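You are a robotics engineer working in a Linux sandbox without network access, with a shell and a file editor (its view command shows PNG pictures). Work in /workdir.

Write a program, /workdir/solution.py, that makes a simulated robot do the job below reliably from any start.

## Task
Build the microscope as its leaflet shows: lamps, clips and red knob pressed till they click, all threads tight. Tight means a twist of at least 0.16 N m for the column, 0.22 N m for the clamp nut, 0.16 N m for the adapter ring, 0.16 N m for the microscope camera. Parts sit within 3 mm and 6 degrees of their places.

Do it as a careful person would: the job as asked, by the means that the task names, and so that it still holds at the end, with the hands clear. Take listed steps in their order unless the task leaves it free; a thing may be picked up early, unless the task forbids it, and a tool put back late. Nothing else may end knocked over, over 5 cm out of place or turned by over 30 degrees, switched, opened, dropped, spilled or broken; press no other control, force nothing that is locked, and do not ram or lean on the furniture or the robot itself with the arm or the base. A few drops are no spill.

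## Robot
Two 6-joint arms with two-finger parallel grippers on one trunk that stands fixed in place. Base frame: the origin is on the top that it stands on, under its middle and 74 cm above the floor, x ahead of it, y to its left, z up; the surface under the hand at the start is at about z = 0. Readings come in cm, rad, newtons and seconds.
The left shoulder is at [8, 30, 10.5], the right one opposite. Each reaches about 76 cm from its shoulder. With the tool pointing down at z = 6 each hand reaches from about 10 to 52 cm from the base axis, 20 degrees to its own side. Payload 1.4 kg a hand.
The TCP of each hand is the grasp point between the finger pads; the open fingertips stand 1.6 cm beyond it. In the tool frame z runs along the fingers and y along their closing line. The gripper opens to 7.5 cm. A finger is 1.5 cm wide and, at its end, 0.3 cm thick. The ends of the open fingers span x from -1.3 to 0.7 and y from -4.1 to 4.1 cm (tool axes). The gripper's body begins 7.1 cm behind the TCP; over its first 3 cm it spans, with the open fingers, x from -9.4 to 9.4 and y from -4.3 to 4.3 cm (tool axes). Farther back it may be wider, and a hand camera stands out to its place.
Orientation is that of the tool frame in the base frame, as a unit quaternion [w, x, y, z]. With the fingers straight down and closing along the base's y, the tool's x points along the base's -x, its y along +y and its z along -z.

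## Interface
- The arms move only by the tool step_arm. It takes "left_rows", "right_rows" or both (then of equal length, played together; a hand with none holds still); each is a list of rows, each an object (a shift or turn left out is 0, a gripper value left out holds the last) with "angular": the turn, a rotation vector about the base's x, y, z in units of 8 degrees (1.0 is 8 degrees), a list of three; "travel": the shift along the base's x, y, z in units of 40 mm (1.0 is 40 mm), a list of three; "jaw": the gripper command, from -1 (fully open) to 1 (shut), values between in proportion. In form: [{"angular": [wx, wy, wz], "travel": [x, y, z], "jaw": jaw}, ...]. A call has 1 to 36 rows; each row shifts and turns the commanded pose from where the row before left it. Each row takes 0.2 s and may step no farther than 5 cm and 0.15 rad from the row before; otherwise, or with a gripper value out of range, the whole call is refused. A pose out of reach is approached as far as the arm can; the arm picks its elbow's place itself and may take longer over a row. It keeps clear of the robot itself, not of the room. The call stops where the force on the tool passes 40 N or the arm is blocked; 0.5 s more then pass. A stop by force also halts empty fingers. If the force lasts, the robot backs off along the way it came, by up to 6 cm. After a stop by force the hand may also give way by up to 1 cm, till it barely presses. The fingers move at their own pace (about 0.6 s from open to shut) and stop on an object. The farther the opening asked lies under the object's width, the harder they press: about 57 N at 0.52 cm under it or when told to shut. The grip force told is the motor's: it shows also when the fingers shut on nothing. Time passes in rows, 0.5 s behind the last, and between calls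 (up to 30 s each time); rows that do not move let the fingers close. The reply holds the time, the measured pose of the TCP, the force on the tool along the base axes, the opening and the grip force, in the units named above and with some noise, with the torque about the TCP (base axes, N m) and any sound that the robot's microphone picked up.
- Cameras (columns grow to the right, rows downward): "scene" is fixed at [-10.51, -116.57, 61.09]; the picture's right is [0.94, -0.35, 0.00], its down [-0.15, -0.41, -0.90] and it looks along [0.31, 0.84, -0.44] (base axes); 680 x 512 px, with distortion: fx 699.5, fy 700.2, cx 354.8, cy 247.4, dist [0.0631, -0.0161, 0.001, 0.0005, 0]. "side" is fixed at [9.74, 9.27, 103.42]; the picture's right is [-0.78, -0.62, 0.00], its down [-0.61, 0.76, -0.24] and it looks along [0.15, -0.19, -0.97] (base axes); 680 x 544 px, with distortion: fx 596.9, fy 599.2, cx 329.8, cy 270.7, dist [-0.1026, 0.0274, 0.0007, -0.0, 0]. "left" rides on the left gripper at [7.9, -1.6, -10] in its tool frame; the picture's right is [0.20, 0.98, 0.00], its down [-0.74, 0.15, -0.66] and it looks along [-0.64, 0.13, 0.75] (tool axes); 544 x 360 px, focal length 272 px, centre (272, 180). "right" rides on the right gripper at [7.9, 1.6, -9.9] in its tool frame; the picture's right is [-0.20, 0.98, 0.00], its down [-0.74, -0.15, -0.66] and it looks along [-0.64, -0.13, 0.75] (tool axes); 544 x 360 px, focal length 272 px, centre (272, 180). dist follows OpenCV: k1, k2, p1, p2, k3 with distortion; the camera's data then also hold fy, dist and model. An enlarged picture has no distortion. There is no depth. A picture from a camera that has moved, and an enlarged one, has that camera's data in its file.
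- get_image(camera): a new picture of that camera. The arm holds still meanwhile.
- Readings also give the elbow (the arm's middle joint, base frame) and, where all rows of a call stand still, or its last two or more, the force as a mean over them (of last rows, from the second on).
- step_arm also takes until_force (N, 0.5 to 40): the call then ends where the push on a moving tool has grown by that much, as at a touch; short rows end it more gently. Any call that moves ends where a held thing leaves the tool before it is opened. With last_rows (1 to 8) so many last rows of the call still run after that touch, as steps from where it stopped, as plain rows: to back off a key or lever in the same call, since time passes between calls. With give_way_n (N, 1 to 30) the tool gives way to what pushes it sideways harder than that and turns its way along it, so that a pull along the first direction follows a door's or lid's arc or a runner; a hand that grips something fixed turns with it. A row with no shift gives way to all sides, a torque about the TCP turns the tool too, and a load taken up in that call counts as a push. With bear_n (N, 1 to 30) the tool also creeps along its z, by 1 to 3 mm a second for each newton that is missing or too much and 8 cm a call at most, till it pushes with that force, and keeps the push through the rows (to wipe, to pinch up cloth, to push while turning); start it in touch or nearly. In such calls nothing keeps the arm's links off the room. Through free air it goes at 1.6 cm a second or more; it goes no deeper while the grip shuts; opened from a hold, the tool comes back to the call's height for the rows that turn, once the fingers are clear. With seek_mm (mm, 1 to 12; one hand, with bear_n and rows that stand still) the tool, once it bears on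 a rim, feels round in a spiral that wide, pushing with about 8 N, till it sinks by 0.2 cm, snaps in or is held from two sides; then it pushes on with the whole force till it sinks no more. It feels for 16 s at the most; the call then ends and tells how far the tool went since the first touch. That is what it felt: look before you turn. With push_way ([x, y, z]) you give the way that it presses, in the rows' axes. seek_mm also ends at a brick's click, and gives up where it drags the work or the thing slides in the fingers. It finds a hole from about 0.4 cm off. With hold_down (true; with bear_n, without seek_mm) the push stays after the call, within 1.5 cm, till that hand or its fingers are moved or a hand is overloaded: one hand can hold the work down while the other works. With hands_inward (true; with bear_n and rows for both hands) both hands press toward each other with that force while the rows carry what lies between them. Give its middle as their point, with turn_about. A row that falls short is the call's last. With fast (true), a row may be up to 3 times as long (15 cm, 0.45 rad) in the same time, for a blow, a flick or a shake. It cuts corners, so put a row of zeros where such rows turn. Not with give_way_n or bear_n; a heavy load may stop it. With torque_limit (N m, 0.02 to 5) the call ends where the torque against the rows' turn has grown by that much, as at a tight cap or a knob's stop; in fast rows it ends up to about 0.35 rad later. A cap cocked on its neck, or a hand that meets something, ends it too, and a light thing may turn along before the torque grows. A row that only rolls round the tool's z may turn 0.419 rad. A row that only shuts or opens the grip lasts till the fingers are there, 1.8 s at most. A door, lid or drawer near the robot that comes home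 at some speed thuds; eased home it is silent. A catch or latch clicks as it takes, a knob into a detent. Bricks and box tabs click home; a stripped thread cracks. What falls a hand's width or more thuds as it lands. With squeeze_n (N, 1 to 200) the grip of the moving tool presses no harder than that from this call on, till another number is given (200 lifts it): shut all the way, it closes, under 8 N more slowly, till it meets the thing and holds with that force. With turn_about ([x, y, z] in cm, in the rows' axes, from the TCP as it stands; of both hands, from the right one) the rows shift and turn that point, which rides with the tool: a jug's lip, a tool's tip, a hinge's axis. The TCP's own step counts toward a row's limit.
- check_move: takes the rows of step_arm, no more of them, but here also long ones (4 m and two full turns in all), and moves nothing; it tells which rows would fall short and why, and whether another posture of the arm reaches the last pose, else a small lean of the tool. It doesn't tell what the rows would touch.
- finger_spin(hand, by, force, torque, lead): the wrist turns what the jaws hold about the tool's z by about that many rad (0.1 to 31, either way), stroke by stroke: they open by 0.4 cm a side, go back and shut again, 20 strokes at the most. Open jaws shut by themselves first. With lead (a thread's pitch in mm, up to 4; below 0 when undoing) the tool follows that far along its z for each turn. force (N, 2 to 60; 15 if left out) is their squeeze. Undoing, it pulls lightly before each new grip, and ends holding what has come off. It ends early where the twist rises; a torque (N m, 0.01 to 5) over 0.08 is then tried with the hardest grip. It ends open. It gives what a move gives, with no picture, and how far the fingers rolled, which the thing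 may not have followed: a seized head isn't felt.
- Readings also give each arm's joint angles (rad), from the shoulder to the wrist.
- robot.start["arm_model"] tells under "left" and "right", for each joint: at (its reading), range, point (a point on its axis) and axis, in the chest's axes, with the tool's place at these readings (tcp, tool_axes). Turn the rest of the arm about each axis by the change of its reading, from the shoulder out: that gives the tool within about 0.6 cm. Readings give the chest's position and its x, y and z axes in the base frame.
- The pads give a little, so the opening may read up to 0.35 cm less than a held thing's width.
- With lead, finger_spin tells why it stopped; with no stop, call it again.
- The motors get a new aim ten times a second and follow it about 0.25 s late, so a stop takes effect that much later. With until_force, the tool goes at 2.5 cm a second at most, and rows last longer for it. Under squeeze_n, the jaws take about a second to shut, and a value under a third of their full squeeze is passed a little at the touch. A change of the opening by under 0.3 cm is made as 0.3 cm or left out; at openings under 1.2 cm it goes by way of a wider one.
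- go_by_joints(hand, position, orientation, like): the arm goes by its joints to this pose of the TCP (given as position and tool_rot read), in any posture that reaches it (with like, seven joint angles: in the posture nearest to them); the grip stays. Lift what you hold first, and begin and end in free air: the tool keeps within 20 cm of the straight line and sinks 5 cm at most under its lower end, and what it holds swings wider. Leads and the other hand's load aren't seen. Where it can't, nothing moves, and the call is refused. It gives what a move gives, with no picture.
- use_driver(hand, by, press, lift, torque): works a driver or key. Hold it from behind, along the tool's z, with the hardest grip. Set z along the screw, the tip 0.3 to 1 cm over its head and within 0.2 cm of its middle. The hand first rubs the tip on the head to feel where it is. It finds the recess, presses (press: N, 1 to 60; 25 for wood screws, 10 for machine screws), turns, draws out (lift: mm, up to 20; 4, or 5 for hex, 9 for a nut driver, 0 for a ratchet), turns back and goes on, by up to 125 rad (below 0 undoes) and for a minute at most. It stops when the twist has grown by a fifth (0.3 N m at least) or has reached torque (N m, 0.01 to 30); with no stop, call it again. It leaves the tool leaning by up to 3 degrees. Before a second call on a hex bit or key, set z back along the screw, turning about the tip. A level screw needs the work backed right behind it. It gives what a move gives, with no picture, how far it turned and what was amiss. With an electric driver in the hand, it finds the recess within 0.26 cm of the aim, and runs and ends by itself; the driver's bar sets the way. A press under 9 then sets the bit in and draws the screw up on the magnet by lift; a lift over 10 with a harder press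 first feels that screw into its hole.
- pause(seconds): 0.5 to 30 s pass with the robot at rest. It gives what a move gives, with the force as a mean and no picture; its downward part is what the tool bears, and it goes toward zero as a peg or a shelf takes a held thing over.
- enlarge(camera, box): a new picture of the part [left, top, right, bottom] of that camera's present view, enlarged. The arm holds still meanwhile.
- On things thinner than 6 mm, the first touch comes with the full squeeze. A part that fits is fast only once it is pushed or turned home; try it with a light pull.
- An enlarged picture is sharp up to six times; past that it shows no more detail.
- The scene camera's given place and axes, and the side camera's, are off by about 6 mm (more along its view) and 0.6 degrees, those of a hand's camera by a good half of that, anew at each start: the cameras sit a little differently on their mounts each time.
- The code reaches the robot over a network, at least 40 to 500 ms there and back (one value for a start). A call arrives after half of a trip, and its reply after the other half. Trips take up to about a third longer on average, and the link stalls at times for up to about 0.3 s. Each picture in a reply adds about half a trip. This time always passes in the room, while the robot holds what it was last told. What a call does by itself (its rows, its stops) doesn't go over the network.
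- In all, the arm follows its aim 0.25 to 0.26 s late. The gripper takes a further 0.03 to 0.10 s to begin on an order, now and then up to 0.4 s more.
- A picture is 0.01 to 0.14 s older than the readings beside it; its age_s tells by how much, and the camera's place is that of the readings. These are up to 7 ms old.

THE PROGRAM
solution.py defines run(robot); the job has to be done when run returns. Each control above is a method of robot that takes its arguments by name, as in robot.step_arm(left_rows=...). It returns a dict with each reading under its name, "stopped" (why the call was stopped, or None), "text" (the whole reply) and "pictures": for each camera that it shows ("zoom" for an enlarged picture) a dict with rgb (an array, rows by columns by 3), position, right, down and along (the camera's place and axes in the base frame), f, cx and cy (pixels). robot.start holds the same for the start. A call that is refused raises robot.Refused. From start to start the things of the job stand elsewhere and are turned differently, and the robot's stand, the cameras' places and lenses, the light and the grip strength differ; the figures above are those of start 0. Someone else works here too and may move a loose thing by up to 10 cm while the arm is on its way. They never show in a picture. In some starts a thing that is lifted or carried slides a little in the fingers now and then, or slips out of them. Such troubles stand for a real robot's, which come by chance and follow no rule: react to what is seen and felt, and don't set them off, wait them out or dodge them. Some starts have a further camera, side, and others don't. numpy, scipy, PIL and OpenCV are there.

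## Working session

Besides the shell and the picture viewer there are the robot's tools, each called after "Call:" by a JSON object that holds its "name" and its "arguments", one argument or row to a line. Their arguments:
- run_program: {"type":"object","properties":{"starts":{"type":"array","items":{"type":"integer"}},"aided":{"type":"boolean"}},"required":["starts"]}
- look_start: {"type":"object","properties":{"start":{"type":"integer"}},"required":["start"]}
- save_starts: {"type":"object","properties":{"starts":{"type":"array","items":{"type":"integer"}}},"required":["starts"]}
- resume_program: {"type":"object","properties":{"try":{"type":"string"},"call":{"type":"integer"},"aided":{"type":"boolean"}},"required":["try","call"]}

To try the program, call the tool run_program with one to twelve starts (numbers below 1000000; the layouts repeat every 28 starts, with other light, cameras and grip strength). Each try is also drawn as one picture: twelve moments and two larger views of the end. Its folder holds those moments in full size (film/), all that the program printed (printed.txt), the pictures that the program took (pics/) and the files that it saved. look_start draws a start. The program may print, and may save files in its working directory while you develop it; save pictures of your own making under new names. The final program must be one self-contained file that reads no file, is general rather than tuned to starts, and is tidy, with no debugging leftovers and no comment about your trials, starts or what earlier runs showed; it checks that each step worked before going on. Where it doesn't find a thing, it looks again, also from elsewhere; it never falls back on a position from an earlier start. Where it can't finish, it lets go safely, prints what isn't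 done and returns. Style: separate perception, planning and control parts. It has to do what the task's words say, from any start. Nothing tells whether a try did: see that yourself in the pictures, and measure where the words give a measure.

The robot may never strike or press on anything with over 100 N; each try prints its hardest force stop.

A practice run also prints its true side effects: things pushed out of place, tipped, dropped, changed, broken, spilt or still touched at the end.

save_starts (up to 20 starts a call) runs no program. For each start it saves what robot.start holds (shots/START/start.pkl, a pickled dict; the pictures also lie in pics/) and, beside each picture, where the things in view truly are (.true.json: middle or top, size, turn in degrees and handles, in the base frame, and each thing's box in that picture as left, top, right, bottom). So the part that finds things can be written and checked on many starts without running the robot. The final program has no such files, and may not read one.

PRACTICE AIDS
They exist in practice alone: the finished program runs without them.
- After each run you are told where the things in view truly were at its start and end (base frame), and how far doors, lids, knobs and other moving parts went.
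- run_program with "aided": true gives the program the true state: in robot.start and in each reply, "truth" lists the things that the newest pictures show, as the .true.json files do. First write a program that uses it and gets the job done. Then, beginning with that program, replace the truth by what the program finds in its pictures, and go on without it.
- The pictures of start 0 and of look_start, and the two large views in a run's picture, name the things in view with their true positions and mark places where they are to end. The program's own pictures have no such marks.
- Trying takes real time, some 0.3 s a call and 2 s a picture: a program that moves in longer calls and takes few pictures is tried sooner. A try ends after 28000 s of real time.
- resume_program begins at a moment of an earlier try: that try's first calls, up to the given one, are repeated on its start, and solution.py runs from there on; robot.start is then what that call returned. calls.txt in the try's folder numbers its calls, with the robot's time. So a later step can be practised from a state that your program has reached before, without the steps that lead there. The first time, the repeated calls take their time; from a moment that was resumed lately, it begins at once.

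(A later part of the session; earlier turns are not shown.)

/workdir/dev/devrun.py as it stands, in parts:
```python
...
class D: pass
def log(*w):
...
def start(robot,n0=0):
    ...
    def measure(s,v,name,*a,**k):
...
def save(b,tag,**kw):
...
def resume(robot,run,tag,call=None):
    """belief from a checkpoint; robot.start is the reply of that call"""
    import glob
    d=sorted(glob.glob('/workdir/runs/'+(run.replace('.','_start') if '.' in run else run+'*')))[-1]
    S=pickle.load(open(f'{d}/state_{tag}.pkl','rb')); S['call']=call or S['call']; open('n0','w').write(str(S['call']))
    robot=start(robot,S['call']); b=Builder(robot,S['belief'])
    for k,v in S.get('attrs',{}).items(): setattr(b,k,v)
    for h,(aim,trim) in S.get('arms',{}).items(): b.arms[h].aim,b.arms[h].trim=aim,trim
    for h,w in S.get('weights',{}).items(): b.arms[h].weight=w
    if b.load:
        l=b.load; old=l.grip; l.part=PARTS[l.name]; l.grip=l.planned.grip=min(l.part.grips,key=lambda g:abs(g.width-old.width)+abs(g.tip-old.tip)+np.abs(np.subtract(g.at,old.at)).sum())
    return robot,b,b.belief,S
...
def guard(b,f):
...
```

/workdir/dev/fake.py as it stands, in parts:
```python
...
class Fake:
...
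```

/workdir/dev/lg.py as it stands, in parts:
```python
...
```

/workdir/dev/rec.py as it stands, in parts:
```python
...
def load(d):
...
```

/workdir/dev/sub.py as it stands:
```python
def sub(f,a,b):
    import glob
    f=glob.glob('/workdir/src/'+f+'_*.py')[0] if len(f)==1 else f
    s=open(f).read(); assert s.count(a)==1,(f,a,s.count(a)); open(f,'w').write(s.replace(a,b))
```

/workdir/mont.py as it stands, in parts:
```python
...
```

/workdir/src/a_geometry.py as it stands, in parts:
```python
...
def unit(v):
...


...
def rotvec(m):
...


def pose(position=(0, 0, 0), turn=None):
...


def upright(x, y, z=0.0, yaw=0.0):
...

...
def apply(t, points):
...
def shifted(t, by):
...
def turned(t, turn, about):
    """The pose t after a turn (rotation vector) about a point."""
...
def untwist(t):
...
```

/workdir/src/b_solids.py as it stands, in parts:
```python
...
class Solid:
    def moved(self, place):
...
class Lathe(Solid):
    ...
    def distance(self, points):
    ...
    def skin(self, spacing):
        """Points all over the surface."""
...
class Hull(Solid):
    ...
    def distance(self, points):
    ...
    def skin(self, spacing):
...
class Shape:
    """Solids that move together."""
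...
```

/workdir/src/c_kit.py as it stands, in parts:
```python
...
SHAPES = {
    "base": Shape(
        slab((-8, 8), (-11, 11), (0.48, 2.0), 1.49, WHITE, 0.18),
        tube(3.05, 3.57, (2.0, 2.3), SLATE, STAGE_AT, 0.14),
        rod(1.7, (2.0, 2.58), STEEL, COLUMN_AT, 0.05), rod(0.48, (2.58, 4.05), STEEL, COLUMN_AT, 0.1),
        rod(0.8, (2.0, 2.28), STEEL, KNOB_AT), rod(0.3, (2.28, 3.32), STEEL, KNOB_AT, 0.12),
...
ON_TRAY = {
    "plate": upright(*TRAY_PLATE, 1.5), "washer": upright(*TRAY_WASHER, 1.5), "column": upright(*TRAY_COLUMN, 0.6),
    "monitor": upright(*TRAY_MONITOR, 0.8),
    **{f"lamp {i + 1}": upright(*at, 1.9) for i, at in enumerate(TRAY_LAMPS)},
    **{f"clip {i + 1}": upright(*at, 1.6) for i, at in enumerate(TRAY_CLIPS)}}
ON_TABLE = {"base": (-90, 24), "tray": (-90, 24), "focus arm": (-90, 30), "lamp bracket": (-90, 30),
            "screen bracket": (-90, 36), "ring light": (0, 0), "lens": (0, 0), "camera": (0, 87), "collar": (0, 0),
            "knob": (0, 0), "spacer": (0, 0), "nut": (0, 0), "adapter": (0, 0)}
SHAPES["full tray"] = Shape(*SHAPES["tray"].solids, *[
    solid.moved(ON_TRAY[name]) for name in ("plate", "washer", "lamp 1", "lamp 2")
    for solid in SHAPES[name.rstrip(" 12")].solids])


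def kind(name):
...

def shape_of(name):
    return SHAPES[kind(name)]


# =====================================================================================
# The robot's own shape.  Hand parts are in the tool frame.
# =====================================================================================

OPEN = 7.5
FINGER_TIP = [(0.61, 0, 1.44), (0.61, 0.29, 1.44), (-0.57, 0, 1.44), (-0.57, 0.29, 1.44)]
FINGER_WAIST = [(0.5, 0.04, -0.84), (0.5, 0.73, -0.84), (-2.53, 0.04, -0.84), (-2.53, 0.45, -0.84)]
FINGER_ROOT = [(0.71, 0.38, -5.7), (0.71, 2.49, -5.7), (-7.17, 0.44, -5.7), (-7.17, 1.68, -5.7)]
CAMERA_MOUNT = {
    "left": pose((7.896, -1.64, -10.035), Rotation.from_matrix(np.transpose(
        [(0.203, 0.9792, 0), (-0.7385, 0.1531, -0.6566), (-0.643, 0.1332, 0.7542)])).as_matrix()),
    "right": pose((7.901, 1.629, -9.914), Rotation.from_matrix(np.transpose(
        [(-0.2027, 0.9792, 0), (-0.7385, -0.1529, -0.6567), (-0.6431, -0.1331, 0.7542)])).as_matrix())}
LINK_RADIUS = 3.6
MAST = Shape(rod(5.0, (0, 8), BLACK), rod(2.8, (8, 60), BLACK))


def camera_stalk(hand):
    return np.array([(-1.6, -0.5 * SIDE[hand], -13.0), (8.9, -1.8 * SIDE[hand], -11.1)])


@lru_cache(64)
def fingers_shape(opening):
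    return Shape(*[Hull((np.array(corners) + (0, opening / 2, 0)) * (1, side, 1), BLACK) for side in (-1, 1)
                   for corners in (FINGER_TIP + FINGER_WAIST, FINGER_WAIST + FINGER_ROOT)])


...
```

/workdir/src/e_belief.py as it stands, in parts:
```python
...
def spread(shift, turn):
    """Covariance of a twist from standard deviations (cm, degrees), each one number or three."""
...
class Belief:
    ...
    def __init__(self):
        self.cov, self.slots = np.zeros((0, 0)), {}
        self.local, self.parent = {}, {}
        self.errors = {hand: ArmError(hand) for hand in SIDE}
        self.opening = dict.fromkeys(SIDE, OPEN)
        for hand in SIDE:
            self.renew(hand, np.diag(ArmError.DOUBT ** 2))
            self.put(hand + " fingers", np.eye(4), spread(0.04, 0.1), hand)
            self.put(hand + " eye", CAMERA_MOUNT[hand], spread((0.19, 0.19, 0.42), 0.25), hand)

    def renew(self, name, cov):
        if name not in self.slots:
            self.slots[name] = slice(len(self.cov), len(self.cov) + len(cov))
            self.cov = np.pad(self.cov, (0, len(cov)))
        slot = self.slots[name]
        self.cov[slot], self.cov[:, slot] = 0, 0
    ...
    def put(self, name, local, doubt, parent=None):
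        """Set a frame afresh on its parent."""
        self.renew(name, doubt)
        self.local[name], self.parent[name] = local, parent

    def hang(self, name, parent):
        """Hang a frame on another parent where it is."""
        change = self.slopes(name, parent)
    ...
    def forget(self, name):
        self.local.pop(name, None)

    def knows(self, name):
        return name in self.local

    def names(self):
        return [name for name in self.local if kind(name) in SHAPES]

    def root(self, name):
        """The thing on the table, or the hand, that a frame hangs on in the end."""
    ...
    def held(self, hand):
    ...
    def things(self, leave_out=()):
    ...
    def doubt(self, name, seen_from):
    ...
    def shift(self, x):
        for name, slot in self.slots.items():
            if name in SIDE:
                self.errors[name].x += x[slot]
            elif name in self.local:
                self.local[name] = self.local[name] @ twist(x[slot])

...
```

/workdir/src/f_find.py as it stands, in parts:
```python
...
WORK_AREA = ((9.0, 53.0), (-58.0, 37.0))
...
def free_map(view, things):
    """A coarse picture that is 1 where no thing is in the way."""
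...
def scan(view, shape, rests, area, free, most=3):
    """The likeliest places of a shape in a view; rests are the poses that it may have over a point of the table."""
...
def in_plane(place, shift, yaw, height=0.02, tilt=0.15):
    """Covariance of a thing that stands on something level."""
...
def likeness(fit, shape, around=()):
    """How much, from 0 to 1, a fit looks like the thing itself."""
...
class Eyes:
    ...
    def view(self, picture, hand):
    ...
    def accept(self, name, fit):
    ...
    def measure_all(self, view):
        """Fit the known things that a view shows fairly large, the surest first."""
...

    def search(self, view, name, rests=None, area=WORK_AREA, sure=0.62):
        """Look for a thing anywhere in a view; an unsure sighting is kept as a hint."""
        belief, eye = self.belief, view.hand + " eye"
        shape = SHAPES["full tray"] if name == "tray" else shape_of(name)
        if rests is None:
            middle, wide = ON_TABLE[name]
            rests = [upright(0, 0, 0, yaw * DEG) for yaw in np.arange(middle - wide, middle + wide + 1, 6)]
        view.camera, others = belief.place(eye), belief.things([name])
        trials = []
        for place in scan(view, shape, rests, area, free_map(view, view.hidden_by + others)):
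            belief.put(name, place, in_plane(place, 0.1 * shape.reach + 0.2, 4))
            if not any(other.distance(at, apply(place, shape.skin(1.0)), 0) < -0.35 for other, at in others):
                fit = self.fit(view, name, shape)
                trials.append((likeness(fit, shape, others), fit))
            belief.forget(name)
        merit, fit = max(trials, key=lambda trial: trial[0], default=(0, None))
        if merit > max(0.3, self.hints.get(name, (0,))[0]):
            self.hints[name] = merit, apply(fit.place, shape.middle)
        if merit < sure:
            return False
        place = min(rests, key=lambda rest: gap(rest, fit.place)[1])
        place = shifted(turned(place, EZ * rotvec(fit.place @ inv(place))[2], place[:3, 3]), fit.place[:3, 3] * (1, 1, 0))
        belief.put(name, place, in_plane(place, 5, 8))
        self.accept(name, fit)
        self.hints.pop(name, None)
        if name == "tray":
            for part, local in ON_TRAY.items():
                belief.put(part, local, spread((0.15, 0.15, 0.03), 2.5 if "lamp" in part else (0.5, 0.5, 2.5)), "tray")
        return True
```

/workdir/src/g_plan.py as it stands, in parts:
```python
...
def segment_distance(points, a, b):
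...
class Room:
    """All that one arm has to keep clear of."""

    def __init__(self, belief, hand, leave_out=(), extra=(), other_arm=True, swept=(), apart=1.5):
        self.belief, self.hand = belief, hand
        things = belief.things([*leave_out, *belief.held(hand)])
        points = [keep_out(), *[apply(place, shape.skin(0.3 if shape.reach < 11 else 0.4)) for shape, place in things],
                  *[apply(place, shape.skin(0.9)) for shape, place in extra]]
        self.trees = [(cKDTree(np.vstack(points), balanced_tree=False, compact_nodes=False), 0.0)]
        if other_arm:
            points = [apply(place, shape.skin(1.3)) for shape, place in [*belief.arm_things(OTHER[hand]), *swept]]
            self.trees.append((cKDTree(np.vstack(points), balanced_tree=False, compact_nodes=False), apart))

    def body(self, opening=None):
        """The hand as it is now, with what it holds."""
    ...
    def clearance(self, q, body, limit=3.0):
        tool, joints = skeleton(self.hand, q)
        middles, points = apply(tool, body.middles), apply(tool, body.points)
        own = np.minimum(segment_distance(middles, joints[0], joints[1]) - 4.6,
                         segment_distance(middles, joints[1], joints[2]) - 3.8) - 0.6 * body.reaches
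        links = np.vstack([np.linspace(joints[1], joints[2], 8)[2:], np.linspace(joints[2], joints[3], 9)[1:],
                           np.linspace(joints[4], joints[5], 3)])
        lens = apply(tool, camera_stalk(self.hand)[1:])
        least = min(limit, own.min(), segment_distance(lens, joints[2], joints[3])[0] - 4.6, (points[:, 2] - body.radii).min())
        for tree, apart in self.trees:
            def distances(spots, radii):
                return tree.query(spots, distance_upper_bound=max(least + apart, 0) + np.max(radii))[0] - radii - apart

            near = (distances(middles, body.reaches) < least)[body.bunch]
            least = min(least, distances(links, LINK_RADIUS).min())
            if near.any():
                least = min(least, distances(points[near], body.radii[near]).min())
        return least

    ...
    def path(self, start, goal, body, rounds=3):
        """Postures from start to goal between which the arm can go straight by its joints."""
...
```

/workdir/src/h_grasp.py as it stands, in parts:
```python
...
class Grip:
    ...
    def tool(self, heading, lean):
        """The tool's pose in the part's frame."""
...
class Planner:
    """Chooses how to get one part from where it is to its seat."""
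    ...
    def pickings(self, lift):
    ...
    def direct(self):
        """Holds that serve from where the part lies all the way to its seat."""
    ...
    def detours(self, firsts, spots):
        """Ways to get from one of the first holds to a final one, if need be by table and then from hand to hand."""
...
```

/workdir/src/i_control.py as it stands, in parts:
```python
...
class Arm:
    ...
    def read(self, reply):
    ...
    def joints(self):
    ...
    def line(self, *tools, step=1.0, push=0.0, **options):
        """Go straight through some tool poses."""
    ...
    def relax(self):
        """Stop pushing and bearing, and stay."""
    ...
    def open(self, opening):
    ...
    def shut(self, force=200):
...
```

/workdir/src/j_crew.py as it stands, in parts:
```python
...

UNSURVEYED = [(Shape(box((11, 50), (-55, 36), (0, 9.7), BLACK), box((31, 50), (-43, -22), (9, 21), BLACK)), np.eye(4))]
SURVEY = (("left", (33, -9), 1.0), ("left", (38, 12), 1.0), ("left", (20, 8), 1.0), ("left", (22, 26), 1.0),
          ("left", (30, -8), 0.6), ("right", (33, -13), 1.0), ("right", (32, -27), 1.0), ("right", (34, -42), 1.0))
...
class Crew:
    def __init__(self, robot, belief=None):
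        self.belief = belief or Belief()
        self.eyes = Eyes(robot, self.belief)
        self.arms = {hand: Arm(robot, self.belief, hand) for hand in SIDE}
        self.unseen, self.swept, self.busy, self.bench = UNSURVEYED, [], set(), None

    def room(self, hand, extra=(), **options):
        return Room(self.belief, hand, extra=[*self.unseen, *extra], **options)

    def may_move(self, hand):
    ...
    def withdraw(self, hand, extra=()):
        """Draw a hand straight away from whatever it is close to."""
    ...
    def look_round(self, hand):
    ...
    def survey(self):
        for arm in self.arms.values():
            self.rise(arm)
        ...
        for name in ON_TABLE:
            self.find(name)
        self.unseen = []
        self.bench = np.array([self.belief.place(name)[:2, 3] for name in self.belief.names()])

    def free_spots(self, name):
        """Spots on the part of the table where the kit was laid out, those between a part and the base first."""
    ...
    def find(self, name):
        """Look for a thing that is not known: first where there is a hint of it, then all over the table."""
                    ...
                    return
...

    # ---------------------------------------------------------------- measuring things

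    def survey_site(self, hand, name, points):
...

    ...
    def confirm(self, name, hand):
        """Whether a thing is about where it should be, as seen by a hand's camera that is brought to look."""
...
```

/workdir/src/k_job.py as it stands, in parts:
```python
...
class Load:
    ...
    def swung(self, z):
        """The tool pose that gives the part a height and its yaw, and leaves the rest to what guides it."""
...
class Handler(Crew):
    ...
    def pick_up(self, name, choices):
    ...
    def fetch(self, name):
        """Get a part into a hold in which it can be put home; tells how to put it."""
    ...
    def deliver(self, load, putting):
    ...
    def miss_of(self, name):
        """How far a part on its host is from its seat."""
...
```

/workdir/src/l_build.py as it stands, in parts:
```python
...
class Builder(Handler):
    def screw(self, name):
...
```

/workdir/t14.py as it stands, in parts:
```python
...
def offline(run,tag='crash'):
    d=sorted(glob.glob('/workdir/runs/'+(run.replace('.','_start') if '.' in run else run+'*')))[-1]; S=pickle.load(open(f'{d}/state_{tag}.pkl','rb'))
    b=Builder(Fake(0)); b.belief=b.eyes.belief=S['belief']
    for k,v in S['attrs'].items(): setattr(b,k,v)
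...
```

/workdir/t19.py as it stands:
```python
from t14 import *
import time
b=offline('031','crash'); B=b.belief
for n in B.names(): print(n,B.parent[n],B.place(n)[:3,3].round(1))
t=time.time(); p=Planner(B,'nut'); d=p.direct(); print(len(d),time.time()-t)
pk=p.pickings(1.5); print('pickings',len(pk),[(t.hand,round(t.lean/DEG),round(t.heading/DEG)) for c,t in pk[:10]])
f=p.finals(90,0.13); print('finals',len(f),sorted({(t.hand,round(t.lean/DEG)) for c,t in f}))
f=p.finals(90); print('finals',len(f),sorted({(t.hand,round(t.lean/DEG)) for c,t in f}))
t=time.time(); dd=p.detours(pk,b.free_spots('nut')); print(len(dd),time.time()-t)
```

```bash
cd /workdir && sed -i "s/b=offline('031','crash'); B=b.belief/b,B=offline('031','crash')/" t19.py && python t19.py
```

```text
base None [31.5 -7.6 -0. ]
lamp bracket base [39.1 -8.5  8.8]
lens None [31.1 22.2  0. ]
camera None [16.6 22.2  0. ]
collar base [39.1 -8.6  7.5]
spacer base [39.2 -8.6 10.8]
nut None [33.8 29.4  0. ]
screen bracket base [39.2 -8.5 19.5]
knob base [ 22.5 -12.4   2.4]
adapter None [19.1 31.8 -0. ]
focus arm base [39.2 -8.6 15.3]
ring light lamp bracket [29.2 -7.2  8.6]
tray None [ 38.3 -40.9  -0.1]
plate base [29.1 -7.3  2. ]
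washer base [39.2 -8.6 21.1]
column base [39.  -8.5  2.4]
monitor tray [ 46.8 -44.    0.6]
lamp 1 base [36.4 -2.4  3.1]
lamp 2 base [ 35.1 -13.9   3.1]
clip 1 base [33.6 -5.7  2.8]
clip 2 base [ 33.1 -10.1   2.2]
1 3.546686887741089
pickings 114 [('left', 21, 348), ('left', 14, 348), ('left', 21, 336), ('left', 14, 336), ('left', 21, 324), ('left', 14, 24), ('left', 21, 36), ('left', 28, 348), ('left', 7, 348), ('left', 14, 324)]
finals 90 [('left', 42), ('right', -35), ('right', 28), ('right', 35), ('right', 42)]
finals 90 [('left', 49), ('left', 56), ('left', 63), ('left', 70), ('left', 77), ('left', 84), ('right', -49), ('right', 35), ('right', 42), ('right', 49), ('right', 56), ('right', 63), ('right', 70), ('right', 77), ('right', 84)]
36 3.528209924697876
```

```bash
cd /workdir && python - <<'EOF'
import sys; sys.path.insert(0,'dev')
from sub import sub
sub('k','''        for _, taking in choices[:25]:
            hand, tool''','''        for _, taking in choices:
            hand, tool''')
sub('k','''                choices = planner.direct() or [(cost, way.first) for cost, way in planner.detours(
                    planner.pickings(PARTS[name].lift + 1.5), self.free_spots(name))]
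                self.pick_up(name, choices)
''','''                self.pick_up(name, planner.first_holds(self.free_spots(name)))
''')
sub('h','''    def in_place(self):''','''    def first_holds(self, spots):
        """The holds to start with, those that need no change of hold first."""
        yield from self.direct()[:25]
        for cost, way in self.detours(self.pickings(self.part.lift + 1.5), spots)[:25]:
            yield cost, way.first

    def in_place(self):''')
sub('l','''Planner(self.belief, name).in_place())''','''Planner(self.belief, name).in_place()[:25])''')
sub('k','''                if any([self.eyes.measure(view, name, 0.62).sound for view in views]):
''','''                if any([self.eyes.measure(view, name, 0.62).sound for view in views]) and self.miss_of(name)[2] > -0.35:
''')
EOF
cat > solution.py <<'EOF'
import sys; sys.path.insert(0,'/workdir/dev')
from devrun import *
def run(robot):
    robot,b,B,S=resume(robot,'031','washer')
    def main():
        p=b.fetch('nut'); b.deliver(b.load,p); save(b,'nut on')
    guard(b,main)
EOF
```

```text
(no output)
```

Call:
{"name": "resume_program", "arguments": {
  "try": "031_start1",
  "call": 721
}}

```text
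start 1: the program ran to its end; ended at 1077 s after 7 calls; force stops 0; side effects: none; picture: runs/032_start1/film.png
truly, at the start (base frame, cm): microscope base middle [32.2, -7.7, 2.0], turned -97.0 degrees; stage plate middle [32.0, -42.8, 1.8], turned -90.0 degrees; collar middle [24.8, 19.3, 0.6], turned -99.0 degrees; lamp bracket middle [27.2, 6.9, 1.0], turned -92.0 degrees; ring light middle [40.3, -25.1, 1.1], turned -68.0 degrees; spacer tube middle [30.3, 14.9, 2.3], turned -68.0 degrees; focus arm middle [26.5, -22.3, 2.0], turned -91.0 degrees; screen bracket middle [44.2, 16.5, 0.9], turned -97.0 degrees; brass washer middle [33.6, -34.6, 1.7], turned -90.0 degrees; zoom lens middle [31.7, 22.1, 4.8], turned -113.0 degrees; small monitor middle [47.4, -43.8, 4.4], turned -90.0 degrees; stage clip middle [40.4, -43.3, 1.9], turned -90.0 degrees; spot lamp middle [39.9, -33.6, 4.4], turned -90.0 degrees; stage clip middle [40.4, -47.8, 1.9], turned -90.0 degrees; spot lamp middle [39.9, -38.3, 4.4], turned -90.0 degrees; dimmer knob middle [38.0, 11.9, 0.9], turned -81.0 degrees
truly, at the end (base frame, cm): microscope base middle [32.2, -7.7, 2.0], turned -97.0 degrees; stage plate middle [29.7, -7.3, 2.3], turned 36.0 degrees; collar middle [39.6, -8.5, 8.2], turned -162.0 degrees; lamp bracket middle [33.9, -7.7, 9.7], turned -98.0 degrees; ring light middle [29.7, -7.2, 9.9], turned -81.0 degrees; spacer tube middle [39.6, -8.5, 13.1], turned -141.0 degrees; focus arm middle [34.2, -7.9, 17.2], turned -96.0 degrees; screen bracket middle [38.8, -15.3, 19.7], turned -97.0 degrees; brass washer middle [39.6, -8.6, 21.3], turned -68.0 degrees; zoom lens middle [31.7, 22.1, 4.8], turned -113.0 degrees; small monitor middle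 [47.4, -43.8, 4.4], turned -90.0 degrees; stage clip middle [32.4, -5.5, 3.1], turned -96.0 degrees; spot lamp middle [35.9, -2.2, 5.6], turned -96.0 degrees; stage clip middle [31.9, -9.8, 3.1], turned -96.0 degrees; spot lamp middle [34.5, -13.8, 5.6], turned -97.0 degrees; dimmer knob middle [23.1, -12.5, 3.2], turned 159.0 degrees
CRASH 728 Missing('the nut is not where it should be') ['s:main:6', 'k:fetch:141', 'k:pick_up:95', 'k:grasp:86', 'k:close_on:73']
```

```bash
cd /workdir && python dev/lg.py 032 -a; python dev/ov.py 032 724 725 727 728
```

```text
723 TAKE nut left 21.00 348.00 .50 (0, 0)
    | 724l lens 300 0.81/4.2 | 724l nut 113 0.04/0.8 X | 725l nut 300 0.00/0.0 X | 727r lens 237 0.36/0.4 X | 727r adapter 97 0.16/0.5 X | 727r nut 72 0.07/1.2 X | 728r nut 300 0.11/2.4 X
728 SAVED crash wall 17 cpu 9
```

View /workdir/v/a.png

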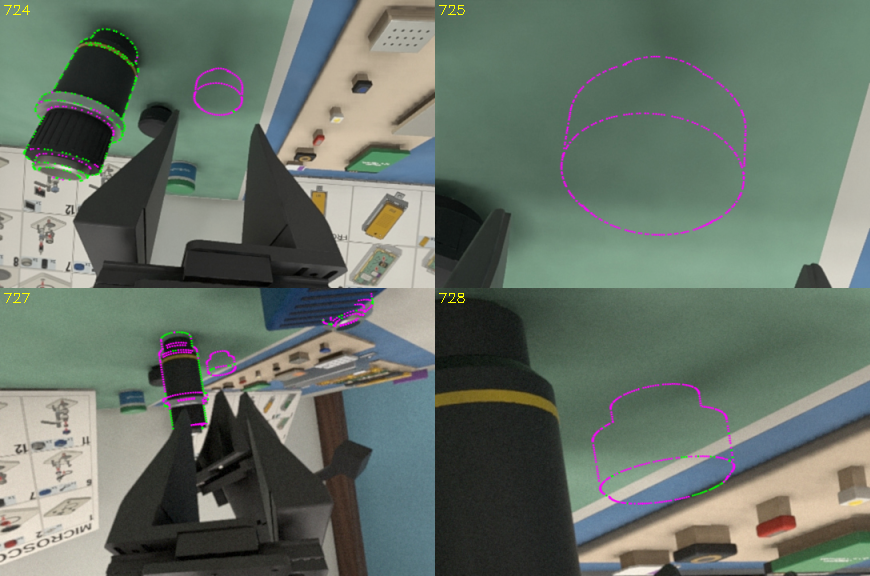

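```bash
cd /workdir && sed -n 120,230p src/b_solids.py; cat t17.py; cat dev/replay.py | head -60
```

```text
        points, tangents = [np.zeros((0, 3))], [np.zeros((0, 3))]
        for a, b, first, second in self.lines:
            facing = int(first @ (eye - a) > 0) + int(second @ (eye - a) > 0)
            count = int(np.linalg.norm(b - a) / spacing + 0.7)
            if count and (facing == 1 or facing == 2 and first @ second < 0.8):
                points.append(a + np.outer((np.arange(count) + 0.5) / count, b - a))
                tangents.append(np.tile(unit(b - a), (count, 1)))
        return np.vstack(points), np.vstack(tangents)

    def skin(self, spacing):
        points = []
        for a, b, c in self.triangles:
            n = 1 + int(max(np.linalg.norm(b - a), np.linalg.norm(c - a), np.linalg.norm(c - b)) / spacing * 1.5)
            points += [a + (b - a) * i / n + (c - a) * j / n for i in range(n + 1) for j in range(n + 1 - i)]
        points = np.array(points)
        first = np.unique(np.round(points / spacing), axis=0, return_index=True)[1]
        return np.vstack([self.corners, points[first]])


def box(x, y, z, colour):
    return Hull([(a, b, c) for a in x for b in y for c in z], colour)


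def slab(x, y, z, corner, colour, bevel=0.0):
    """A box with rounded upright edges."""
    arc = np.linspace(0, np.pi / 2, 5)
    levels = [(z[0], corner), (z[1] - bevel, corner), (z[1], corner - bevel)][:3 if bevel else 2]
    return Hull([(a + sa * (r * np.cos(t) - corner), b + sb * (r * np.sin(t) - corner), c)
                 for a, sa in zip(x, (-1, 1)) for b, sb in zip(y, (-1, 1)) for t in arc for c, r in levels], colour)


def rod(radius, z, colour, at=(0, 0), bevel=0.0):
    top = [(radius, z[1] - bevel), (radius - bevel, z[1])] if bevel else [(radius, z[1])]
    return Lathe([(0, z[0]), (radius, z[0]), *top, (0, z[1])], colour, (*at, 0))


def tube(bore, radius, z, colour, at=(0, 0), bevel=0.0):
    top = [(bore + bevel, z[1]), (bore, z[1] - bevel)] if bevel else [(bore, z[1])]
    return Lathe([(bore, z[0]), (radius, z[0]), (radius, z[1]), *top, (bore, z[0])], colour, (*at, 0))


def wire(a, b, radius, colour):
    length, frame = np.linalg.norm(np.subtract(b, a)), frame_along(a, b)
    return Lathe([(0, 0), (radius, 0), (radius, length), (0, length)], colour, a, frame[:3, :3])


class Shape:
    """Solids that move together."""

    def __init__(self, *solids):
        self.solids = solids
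        middles = np.array([s.middle for s in solids])
        reaches = np.array([s.reach for s in solids])[:, None]
        self.middle = ((middles - reaches).min(0) + (middles + reaches).max(0)) / 2
        self.reach = (np.linalg.norm(middles - self.middle, axis=1) + reaches[:, 0]).max()
        self.skins = {}

    def skin(self, spacing=0.5):
        if spacing not in self.skins:
            points = np.vstack([apply(s.frame, s.skin(spacing)) for s in self.solids])
            self.skins[spacing] = points[np.unique(np.round(points / spacing * 2), axis=0, return_index=True)[1]]
        return self.skins[spacing]

    def distance(self, place, points, limit):
        """Least distance from the points; anything beyond the limit is told as the limit."""
        points = points[np.linalg.norm(points - apply(place, self.middle), axis=1) < self.reach + limit]
        points, least = apply(inv(place), points), limit
        for solid in self.solids if len(points) else ():
            near = points[np.linalg.norm(points - solid.middle, axis=1) < solid.reach + least]
            if len(near):
                least = min(least, solid.distance(apply(inv(solid.frame), near)).min())
        return least

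    def edges(self, place, eye, spacing):
        points, tangents = [], []
        for solid in self.solids:
            p, t = solid.edges(apply(inv(place @ solid.frame), eye), spacing)
            points.append(apply(solid.frame, p))
            tangents.append(t @ solid.frame[:3, :3].T)
        return np.vstack(points), np.vstack(tangents)


def cast(things, eye, rays):
    """Follow unit rays into (shape, place) pairs: length, index of the thing hit (or -1), lit colour."""
    length, which, colour = np.full(len(rays), np.inf), np.full(len(rays), -1), np.zeros((len(rays), 3))

    def toward(middle, reach, among):
        offset = middle - eye
        slack = offset @ offset - reach * reach
        return among if slack <= 0 else among[rays[among] @ offset > np.sqrt(slack)]

    for index, (shape, place) in enumerate(things):
        bundle = toward(apply(place, shape.middle), shape.reach, np.arange(len(rays)))
        for solid in shape.solids if len(bundle) else ():
            some = toward(apply(place, solid.middle), solid.reach, bundle)
            if len(some):
                frame = place @ solid.frame
                t, normal, paint = solid.hit(apply(inv(frame), eye), rays[some] @ frame[:3, :3])
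                nearer = t < length[some]
                light = 0.62 + 0.38 * (normal[nearer] @ frame[2, :3])
                some = some[nearer]
                length[some], which[some], colour[some] = t[nearer], index, paint[nearer] * light[:, None]
    return length, which, colour


def share_seen(eye, points, things):
    """The part of some points that no thing hides from an eye."""
    depth = np.linalg.norm(points - eye, axis=1)
    return (cast(things, eye, (points - eye) / depth[:, None])[0] > depth - 0.3).mean()
import sys; sys.path.insert(0,'dev')
from replay import *
for run in sys.argv[1:]:
    T=Tape(run); b=T.state(None); B=b.belief; t0=time.time(); end=pickle.load(open(T.d+'/state_survey.pkl','rb'))['call']; s=''
    for n in T.pictures(0,end):
        v=T.view(n); b.eyes.picture=lambda h:v; b.look_round(v.hand); s+=f' {len(B.names())}'
    print(run,s,[n for n in ON_TABLE if not B.knows(n)],'%.0fs'%(time.time()-t0))
"""dev only: feed recorded replies back to the program"""
import sys,glob; sys.path[:0]=['/workdir/dev','/workdir']
from devrun import *
from rec import load,pic
def rundir(r): return sorted(glob.glob('/workdir/runs/'+(r.replace('.','_start') if '.' in r else r+'*')))[-1]
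class Done(Exception): pass
class Tape:
    def __init__(s,run):
        s.d=rundir(run); s.L={n:(name,kw,r) for n,name,kw,r in load(s.d) if name!='note'}; s.n0=int(open(s.d+'/n0').read()) if os.path.exists(s.d+'/n0') else 0
    def state(s,tag):
        """a Builder as it was at a checkpoint (or at the start)"""
        class R: start=s.L[0][2]
        if tag is None: s.n=0; s.b=Builder(R); return s.b
        S=pickle.load(open(f'{s.d}/state_{tag}.pkl','rb')); s.n=S['call']; R.start=s.L[s.n-s.n0][2]; b=s.b=Builder(R,S['belief'])
        for k,v in S['attrs'].items(): setattr(b,k,v)
        return b
    def view(s,n):
        """the picture of call n, with the joints read up to there"""
        for k in range(s.n+1,n+1): s.b.arms['left'].read(s.L[k-s.n0][2])
        s.n=n; name,kw,r=s.L[n-s.n0]; return s.b.eyes.view(pic(list(r['pictures'].values())[0]),kw['camera'])
    def pictures(s,a,b): return [n+s.n0 for n,(name,kw,r) in s.L.items() if a<=n+s.n0<=b and name in('get_image','enlarge')]
```

```bash
cd /workdir && python - <<'EOF'
import sys; sys.path.insert(0,'dev')
from sub import sub
# ---- belief: lost things keep what hangs on them
sub('e','''        self.local, self.parent = {}, {}
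''','''        self.local, self.parent, self.lost = {}, {}, set()
''')
sub('e','''            self.put(hand + " eye", CAMERA_MOUNT[hand], spread((0.19, 0.19, 0.42), 0.25), hand)
''','''            self.put(hand + " eye", CAMERA_MOUNT[hand], spread((0.19, 0.19, 0.42), 0.25), hand)
        for name in ON_TABLE:
            self.put(name, np.eye(4), spread(1, 1))
            self.forget(name)
        for name, local in ON_TRAY.items():
            self.put(name, local, spread((0.15, 0.15, 0.03), 2.5 if "lamp" in name else (0.5, 0.5, 2.5)), "tray")
''')
sub('e','''        self.local[name], self.parent[name] = local, parent

    def hang''','''        self.local[name], self.parent[name] = local, parent
        self.lost.discard(name)

    def hang''')
sub('e','''        self.local.pop(name, None)

    def knows(self, name):
        return name in self.local

    def names(self):
        return [name for name in self.local if kind(name) in SHAPES]
''','''        self.local[name], self.parent[name] = self.place(name), None
        self.lost.add(name)

    def knows(self, name):
        return self.root(name) not in self.lost

    def names(self):
        return [name for name in self.local if kind(name) in SHAPES and self.knows(name)]

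    def riders(self, name):
        """The things that hang on a thing, also by way of others."""
        children = [child for child, parent in self.parent.items() if parent == name and kind(child) in SHAPES]
        return children + [rider for child in children for rider in self.riders(child)]

    def with_fittings(self, name):
        """The shape of a thing together with the low things on it."""
        fittings = [(shape_of(rider), self.local[rider]) for rider in self.riders(name) if self.parent[rider] == name]
        return Shape(*shape_of(name).solids, *[solid.moved(local) for shape, local in fittings for solid in shape.solids
                                               if apply(local, shape.skin(1.0))[:, 2].max() < 7.6 + name.count("base")])
''')
sub('e','''            elif name in self.local:
''','''            else:
''')
sub('e','''[:, 2].max() < 7.6 + name.count("base")])''','''[:, 2].max() < 7.8])''')
sub('c','''SHAPES["full tray"] = Shape(*SHAPES["tray"].solids, *[
    solid.moved(ON_TRAY[name]) for name in ("plate", "washer", "lamp 1", "lamp 2")
    for solid in SHAPES[name.rstrip(" 12")].solids])
''','')
s=open('src/f_find.py').read()
i=s.index('    def search(self, view, name')
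s=s[:i]+'''    def search(self, view, name, rests, area=WORK_AREA, sure=0.62):
        """Look for a thing all over an area in a view; an unsure sighting is kept as a hint."""
        belief, eye = self.belief, view.hand + " eye"
        shape, others, trials = belief.with_fittings(name), belief.things(), []
        view.camera = belief.place(eye)
        for place in scan(view, shape, rests, area, free_map(view, view.hidden_by + others)):
            if not any(other.distance(at, apply(place, shape.skin(1.0)), 0) < -0.35 for other, at in others):
                belief.put(name, place, in_plane(place, 0.1 * shape.reach + 0.2, 4))
                fit = Fit(view, shape, place, belief.doubt(name, eye), others)
                trials.append((likeness(fit, shape, others), fit))
                belief.forget(name)
        merit, fit = max(trials, key=lambda trial: trial[0], default=(0, None))
        if merit > max(0.3, self.hints.get(name, (0,))[0]):
            self.hints[name] = merit, apply(fit.place, shape.middle)
        if merit < sure:
            return False
        place = min(rests, key=lambda rest: gap(rest, fit.place)[1])
        place = shifted(turned(place, EZ * rotvec(fit.place @ inv(place))[2], place[:3, 3]), fit.place[:3, 3] * (1, 1, 0))
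        belief.put(name, place, in_plane(place, 5, 8))
        self.accept(name, fit)
        self.hints.pop(name, None)
        return True
'''
open('src/f_find.py','w').write(s)
EOF
python - <<'EOF'
import sys; sys.path.insert(0,'/workdir/src')
from c_kit import *
for n,l in ON_TRAY.items(): print(n,apply(l,shape_of(n).skin(1.0))[:,2].max())
EOF
```

```text
plate 2.06
washer 1.78
column 20.580000000000002
monitor 7.95
lamp 1 7.619999999999999
lamp 2 7.619999999999999
clip 1 2.84
clip 2 2.84
```

```bash
cd /workdir && python - <<'EOF'
import sys; sys.path.insert(0,'dev')
from sub import sub
sub('c','''def shape_of(name):
    return SHAPES[kind(name)]
''','''def shape_of(name):
    return SHAPES[kind(name)]


def is_round(name):
    return all(isinstance(s, Lathe) and np.allclose(s.frame, np.eye(4)) for s in shape_of(name).solids)


def laid_out(name):
    """The poses in which a thing may stand at the start."""
    middle, wide = ON_TABLE[name]
    return [[upright(0, 0, 0, yaw * DEG) for yaw in np.arange(middle - wide, middle + wide + 1, 6)]]


def any_way(name):
    """The poses in which a thing may lie: for each side that it can rest on, its turns about the vertical."""
    skin = shape_of(name).skin(0.3)
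    hull, sides = ConvexHull(skin), [-EZ] * (name in ("base", "tray"))
    for corners, plane in zip(skin[hull.simplices] - skin.mean(0), hull.equations) if not sides else ():
        down = unit((np.hypot(*plane[:2]), 0, plane[2])) if is_round(name) else plane[:3]
        if np.linalg.lstsq(corners.T, plane[:3], rcond=None)[0].min() >= 0 and all(down @ side < 0.94 for side in sides):
            sides.append(down)
    poses = []
    for down in sorted(sides, key=lambda side: side[2]):
        turn = Rotation.align_vectors([-EZ], [down])[0].as_matrix()
        rest = pose(-EZ * (skin @ turn[2]).min() * (name != "base"), turn)
        yaws = [0] if is_round(name) and abs(down[2]) > 0.99 else np.arange(0, 360, 6) * DEG
        poses.append([upright(0, 0, 0, yaw) @ rest for yaw in yaws])
    return poses
''')
sub('f','''    def search(self, view, name, rests, area=WORK_AREA, sure=0.62):
        """Look for a thing all over an area in a view; an unsure sighting is kept as a hint."""''','''    def search(self, view, name, poses, sure=0.62):
        """Look for a thing all over the table in a view; an unsure sighting is kept as a hint."""''')
sub('f','''        for place in scan(view, shape, rests, area, free_map(view, view.hidden_by + others)):
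''','''        free = free_map(view, view.hidden_by + others)
        for place in [place for rests in poses for place in scan(view, shape, rests, WORK_AREA, free)]:
''')
sub('f','''                trials.append((likeness(fit, shape, others), fit))''','''                trials.append((likeness(fit, shape, others), fit, place))''')
sub('f','''        merit, fit = max(trials, key=lambda trial: trial[0], default=(0, None))''','''        merit, fit, place = max(trials, key=lambda trial: trial[0], default=(0, None, None))''')
sub('f','''        place = min(rests, key=lambda rest: gap(rest, fit.place)[1])
        place = shifted(turned(place, EZ * rotvec(fit.place @ inv(place))[2], place[:3, 3]), fit.place[:3, 3] * (1, 1, 0))
''','''        place = turned(place, EZ * rotvec(fit.place @ inv(place))[2], place[:3, 3])
        place[:2, 3] = fit.place[:2, 3]
''')
sub('g','''swept=(), apart=1.5):
        self.belief, self.hand = belief, hand
''','''swept=(), apart=1.5, floor=0.0):
        self.belief, self.hand, self.floor = belief, hand, floor
''')
sub('g','''        least = min(limit, own.min(), segment_distance(lens, joints[2], joints[3])[0] - 4.6, (points[:, 2] - body.radii).min())
''','''        least = min(limit, own.min(), segment_distance(lens, joints[2], joints[3])[0] - 4.6,
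                    (points[:, 2] - body.radii).min() - self.floor, links[:, 2].min() - LINK_RADIUS)
''')
sub('j','''UNSURVEYED = [(Shape(box((11, 50), (-55, 36), (0, 9.7), BLACK), box((31, 50), (-43, -22), (9, 21), BLACK)), np.eye(4))]
''','''TRAY_ZONE = Shape(box((31, 50), (-43, -22), (9, 21), BLACK))
''')
sub('j','''        self.unseen, self.swept, self.busy, self.bench = UNSURVEYED, [], set(), None

    def room(self, hand, extra=(), **options):
        return Room(self.belief, hand, extra=[*self.unseen, *extra], **options)
''','''        self.sought = {name: laid_out(name) for name in ON_TABLE}
        self.swept, self.busy, self.bench = [], set(), None

    def room(self, hand, extra=(), **options):
        """The hand keeps above whatever has not been found."""
        floor = min(9.7, max([shape_of(name).skin(1.0)[:, 2].max() for name in self.sought], default=0))
        if "tray" in self.sought:
            floor, extra = 9.7, [*extra, (TRAY_ZONE, np.eye(4))]
        return Room(self.belief, hand, extra=extra, floor=floor, **options)
''')
sub('j','''        for name in ON_TABLE:
            if not self.belief.knows(name) and (name == "base" or self.belief.knows("base")):
                if self.eyes.search(view, name, sure=0.47 if name == "tray" else 0.6) and name == "tray":
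                    self.eyes.measure_all(view)
''','''        for name, poses in list(self.sought.items()):
            if name == "base" or self.belief.knows("base"):
                if self.eyes.search(view, name, poses, 0.47 if name == "tray" else 0.6):
                    log("found", name, untwist(self.belief.place(name)) * SHOW)
                    del self.sought[name]
                    if self.belief.riders(name):
                        self.eyes.measure_all(view)
''')
sub('j','''            self.find(name)
        self.unseen = []
''','''            self.find(name)
''')
sub('j','''    # ---------------------------------------------------------------- measuring things
''','''    def find_again(self, name):
        """Look for a thing that has been moved or has fallen, first round the place where it was."""
        was = apply(self.belief.place(name), shape_of(name).middle) * (1, 1, 0)
        self.belief.forget(name)
        self.sought[name], self.eyes.hints[name] = any_way(name), (0.3, was)
        self.look_round(min(SIDE, key=lambda hand: np.linalg.norm(self.arms[hand].tool[:3, 3] - was)))
        self.find(name)

    # ---------------------------------------------------------------- measuring things
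''')
s=open('src/l_build.py').read()
s+='''
    # ---------------------------------------------------------------- when a step has not come off

    def free_load(self, load):
        """Draw a held part out of its fit, or tell that it has left the hand."""
        arm = self.arms[load.hand]
        if abs(arm.shut() + 0.15 - load.grip.width) > 0.6:
            self.load, arm.weight = None, 0.0
            return False
        miss = load.miss()
        if np.hypot(*miss[:2]) < 1.5 and miss[2] < load.part.depth + 0.5:
            arm.line(load.swung(load.part.depth + 1.2), step=0.5)
        return True

    def recover(self, trouble):
        """Get the hands clear and the belief right again."""
        belief, load, self.swept = self.belief, self.load, []
        missing = trouble.name if isinstance(trouble, Missing) else None
        if load is not None and not self.free_load(load):
            missing = load.name
            belief.hang(missing, None)
        for hand, arm in self.arms.items():
            if not belief.held(hand):
                arm.relax()
                self.withdraw(hand)
        if missing and belief.root(missing) not in SIDE:
            root = belief.root(missing)
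            hand = min(SIDE, key=lambda hand: np.linalg.norm(self.arms[hand].tool[:3, 3] - belief.place(root)[:3, 3]))
            self.find_again(missing if root == missing or self.confirm(root, hand) else root)

    def persist(self, step, *arguments):
        for _ in range(6):
            try:
                return step(*arguments)
            except Trouble as trouble:
                log("TROUBLE", trouble)
                self.recover(trouble)
        return step(*arguments)
'''
open('src/l_build.py','w').write(s)
sub('dev/devrun.py','''    robot=start(robot,S['call']); b=Builder(robot,S['belief'])
''','''    S['belief'].lost=getattr(S['belief'],'lost',set()); S['attrs'].setdefault('sought',{})
    robot=start(robot,S['call']); b=Builder(robot,S['belief'])
''')
sub('t14.py','''    b=Builder(Fake(0)); b.belief''','''    S['belief'].lost=getattr(S['belief'],'lost',set()); S['attrs'].setdefault('sought',{})
    b=Builder(Fake(0)); b.belief''')
EOF
cat > t20.py <<'EOF'
import sys,time; sys.path.insert(0,'/workdir/src')
from l_build import *
np.set_printoptions(suppress=True,precision=2)
for n in SHAPES:
    t=time.time(); P=any_way(n); print(n,[(len(p),(-p[0][2,:3]).round(2).tolist(),round(p[0][2,3],2)) for p in P],'%.1f'%(time.time()-t))
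EOF
python t20.py
```

```text
base [(60, [-0.0, -0.0, -1.0], np.float64(0.0))] 1.4
tray [(60, [-0.0, -0.0, -1.0], np.float64(0.0))] 1.4
knob [(1, [-0.0, -0.0, -1.0], np.float64(0.0)), (60, [1.0, -0.0, -0.0], np.float64(1.11)), (1, [0.0, -0.0, 1.0], np.float64(1.67))] 0.0
plate [(1, [-0.0, -0.0, -1.0], np.float64(0.0)), (60, [1.0, -0.0, -0.0], np.float64(2.99)), (1, [0.0, -0.0, 1.0], np.float64(0.56))] 0.0
clip [(60, [-0.21, -0.12, -0.97], np.float64(0.72)), (60, [0.21, -0.12, -0.97], np.float64(0.72)), (60, [0.0, 0.87, -0.49], np.float64(0.49)), (60, [-1.0, -0.05, -0.0], np.float64(0.58)), (60, [1.0, -0.05, -0.0], np.float64(0.58)), (60, [-0.0, 1.0, -0.0], np.float64(0.57)), (60, [-0.27, -0.31, 0.91], np.float64(1.28)), (60, [0.27, -0.31, 0.91], np.float64(1.28))] 0.0
lamp [(60, [-0.01, -0.91, -0.42], np.float64(0.69)), (60, [-0.43, -0.8, -0.42], np.float64(0.66)), (60, [1.0, -0.0, -0.0], np.float64(0.74)), (60, [-1.0, -0.0, -0.0], np.float64(0.73)), (60, [-0.09, 0.98, 0.2], np.float64(1.16))] 0.0
column [(1, [-0.0, -0.0, -1.0], np.float64(0.0)), (60, [1.0, -0.0, 0.03], np.float64(1.58)), (1, [0.0, -0.0, 1.0], np.float64(19.98))] 0.0
collar [(1, [-0.0, -0.0, -1.0], np.float64(0.0)), (60, [1.0, -0.0, -0.0], np.float64(1.78)), (1, [0.0, -0.0, 1.0], np.float64(1.18))] 0.0
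lamp bracket [(60, [-0.0, -0.0, -1.0], np.float64(0.0)), (60, [-0.99, 0.16, -0.0], np.float64(1.7)), (60, [0.99, 0.16, -0.0], np.float64(1.7)), (60, [0.02, -1.0, -0.0], np.float64(13.29)), (60, [-0.0, -0.09, 1.0], np.float64(2.1))] 0.0
spacer [(1, [-0.0, -0.0, -1.0], np.float64(0.0)), (60, [1.0, -0.0, -0.0], np.float64(1.5)), (1, [0.0, -0.0, 1.0], np.float64(4.47))] 0.0
ring light [(1, [-0.0, -0.0, -1.0], np.float64(0.0)), (60, [1.0, -0.0, -0.0], np.float64(2.8)), (1, [0.0, -0.0, 1.0], np.float64(2.19))] 0.0
focus arm [(60, [-0.0, -0.0, -1.0], np.float64(0.0)), (60, [1.0, -0.0, -0.0], np.float64(2.8)), (60, [-1.0, -0.0, -0.0], np.float64(2.8)), (60, [0.81, 0.01, 0.59], np.float64(3.8)), (60, [-0.8, 0.01, 0.59], np.float64(3.8)), (60, [0.0, -0.09, 1.0], np.float64(4.11))] 0.1
screen bracket [(60, [-0.0, -0.0, -1.0], np.float64(0.0)), (60, [1.0, -0.0, -0.0], np.float64(15.43)), (60, [0.04, 1.0, 0.0], np.float64(1.7)), (60, [0.04, -1.0, 0.0], np.float64(1.7)), (60, [-1.0, -0.0, -0.0], np.float64(1.69)), (60, [0.0, -0.0, 1.0], np.float64(1.76))] 0.3
washer [(1, [-0.0, -0.0, -1.0], np.float64(0.0)), (60, [1.0, -0.0, -0.0], np.float64(1.5)), (1, [0.0, -0.0, 1.0], np.float64(0.28))] 0.0
nut [(1, [-0.0, -0.0, -1.0], np.float64(0.0)), (60, [0.8, -0.0, -0.6], np.float64(0.95)), (60, [1.0, -0.0, -0.0], np.float64(1.8)), (1, [0.0, -0.0, 1.0], np.float64(2.28))] 0.0
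lens [(1, [-0.0, -0.0, -1.0], np.float64(0.0)), (60, [1.0, -0.0, -0.06], np.float64(1.81)), (1, [0.0, -0.0, 1.0], np.float64(9.46))] 0.0
adapter [(1, [-0.0, -0.0, -1.0], np.float64(0.0)), (60, [1.0, -0.0, -0.0], np.float64(1.8)), (1, [0.0, -0.0, 1.0], np.float64(2.35))] 0.0
camera [(60, [-0.0, -0.0, -1.0], np.float64(0.0)), (60, [-0.54, -0.2, -0.81], np.float64(0.92)), (60, [-0.79, -0.0, -0.62], np.float64(1.24)), (60, [-0.0, 0.79, -0.62], np.float64(1.24)), (60, [-0.0, -0.79, -0.62], np.float64(1.24)), (60, [0.79, -0.0, -0.61], np.float64(1.25)), (60, [-1.0, -0.0, -0.0], np.float64(2.32)), (60, [-0.0, 1.0, -0.0], np.float64(2.32)), (60, [1.0, -0.0, -0.0], np.float64(2.32)), (60, [-0.0, -1.0, -0.0], np.float64(2.32)), (60, [0.0, -0.0, 1.0], np.float64(4.18))] 0.2
monitor [(60, [-0.0, -0.0, -1.0], np.float64(0.0)), (60, [1.0, -0.0, -0.0], np.float64(5.45)), (60, [-1.0, -0.0, -0.0], np.float64(5.45)), (60, [-0.0, 1.0, -0.0], np.float64(0.7)), (60, [-0.0, -1.0, -0.0], np.float64(0.72)), (60, [0.0, -0.0, 1.0], np.float64(7.15))] 0.2
```

```bash
cd /workdir && cat > solution.py <<'EOF'
import sys; sys.path.insert(0,'/workdir/dev')
from devrun import *
def run(robot):
    robot,b,B,S=resume(robot,'031','washer')
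    def on():
        p=b.fetch('nut'); b.deliver(b.load,p)
    def main():
        b.persist(on); save(b,'nut on')
        b.screw('nut'); save(b,'nut')
    guard(b,main)
EOF
```

```text
(no output)
```

Call:
{"name": "resume_program", "arguments": {
  "try": "031_start1",
  "call": 721
}}

```text
start 1: the program ran to its end; ended at 1520 s after 253 calls; force stops 0; side effects: none; picture: runs/033_start1/film.png
truly, at the start (base frame, cm): microscope base middle [32.2, -7.7, 2.0], turned -97.0 degrees; stage plate middle [32.0, -42.8, 1.8], turned -90.0 degrees; collar middle [24.8, 19.3, 0.6], turned -99.0 degrees; lamp bracket middle [27.2, 6.9, 1.0], turned -92.0 degrees; ring light middle [40.3, -25.1, 1.1], turned -68.0 degrees; spacer tube middle [30.3, 14.9, 2.3], turned -68.0 degrees; focus arm middle [26.5, -22.3, 2.0], turned -91.0 degrees; screen bracket middle [44.2, 16.5, 0.9], turned -97.0 degrees; brass washer middle [33.6, -34.6, 1.7], turned -90.0 degrees; zoom lens middle [31.7, 22.1, 4.8], turned -113.0 degrees; small monitor middle [47.4, -43.8, 4.4], turned -90.0 degrees; stage clip middle [40.4, -43.3, 1.9], turned -90.0 degrees; spot lamp middle [39.9, -33.6, 4.4], turned -90.0 degrees; stage clip middle [40.4, -47.8, 1.9], turned -90.0 degrees; spot lamp middle [39.9, -38.3, 4.4], turned -90.0 degrees; dimmer knob middle [38.0, 11.9, 0.9], turned -81.0 degrees
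truly, at the end (base frame, cm): microscope base middle [31.1, -7.9, 2.0], turned -103.0 degrees; stage plate middle [28.6, -7.3, 2.3], turned 30.0 degrees; collar middle [38.4, -9.6, 8.2], turned -176.0 degrees; lamp bracket middle [33.1, -7.2, 9.8], turned -114.0 degrees; ring light middle [29.3, -5.5, 10.2], turned -98.0 degrees; spacer tube middle [38.4, -9.6, 13.0], turned -161.0 degrees; focus arm middle [34.1, -6.3, 17.2], turned -128.0 degrees; screen bracket middle [43.9, -5.6, 20.2], turned 36.0 degrees; brass washer middle [38.3, -9.7, 21.0], turned 121.0 degrees; zoom lens middle [31.7, 22.1, 4.8], turned -113.0 degrees; small monitor middle [47.4, -43.8, 4.4], turned -90.0 degrees; stage clip middle [31.6, -5.7, 3.1], turned -103.0 degrees; spot lamp middle [35.4, -2.9, 5.6], turned -103.0 degrees; stage clip middle [30.6, -10.0, 3.1], turned -103.0 degrees; spot lamp middle [32.7, -14.2, 5.6], turned -103.0 degrees; dimmer knob middle [21.5, -11.5, 3.2], turned 152.0 degrees
```

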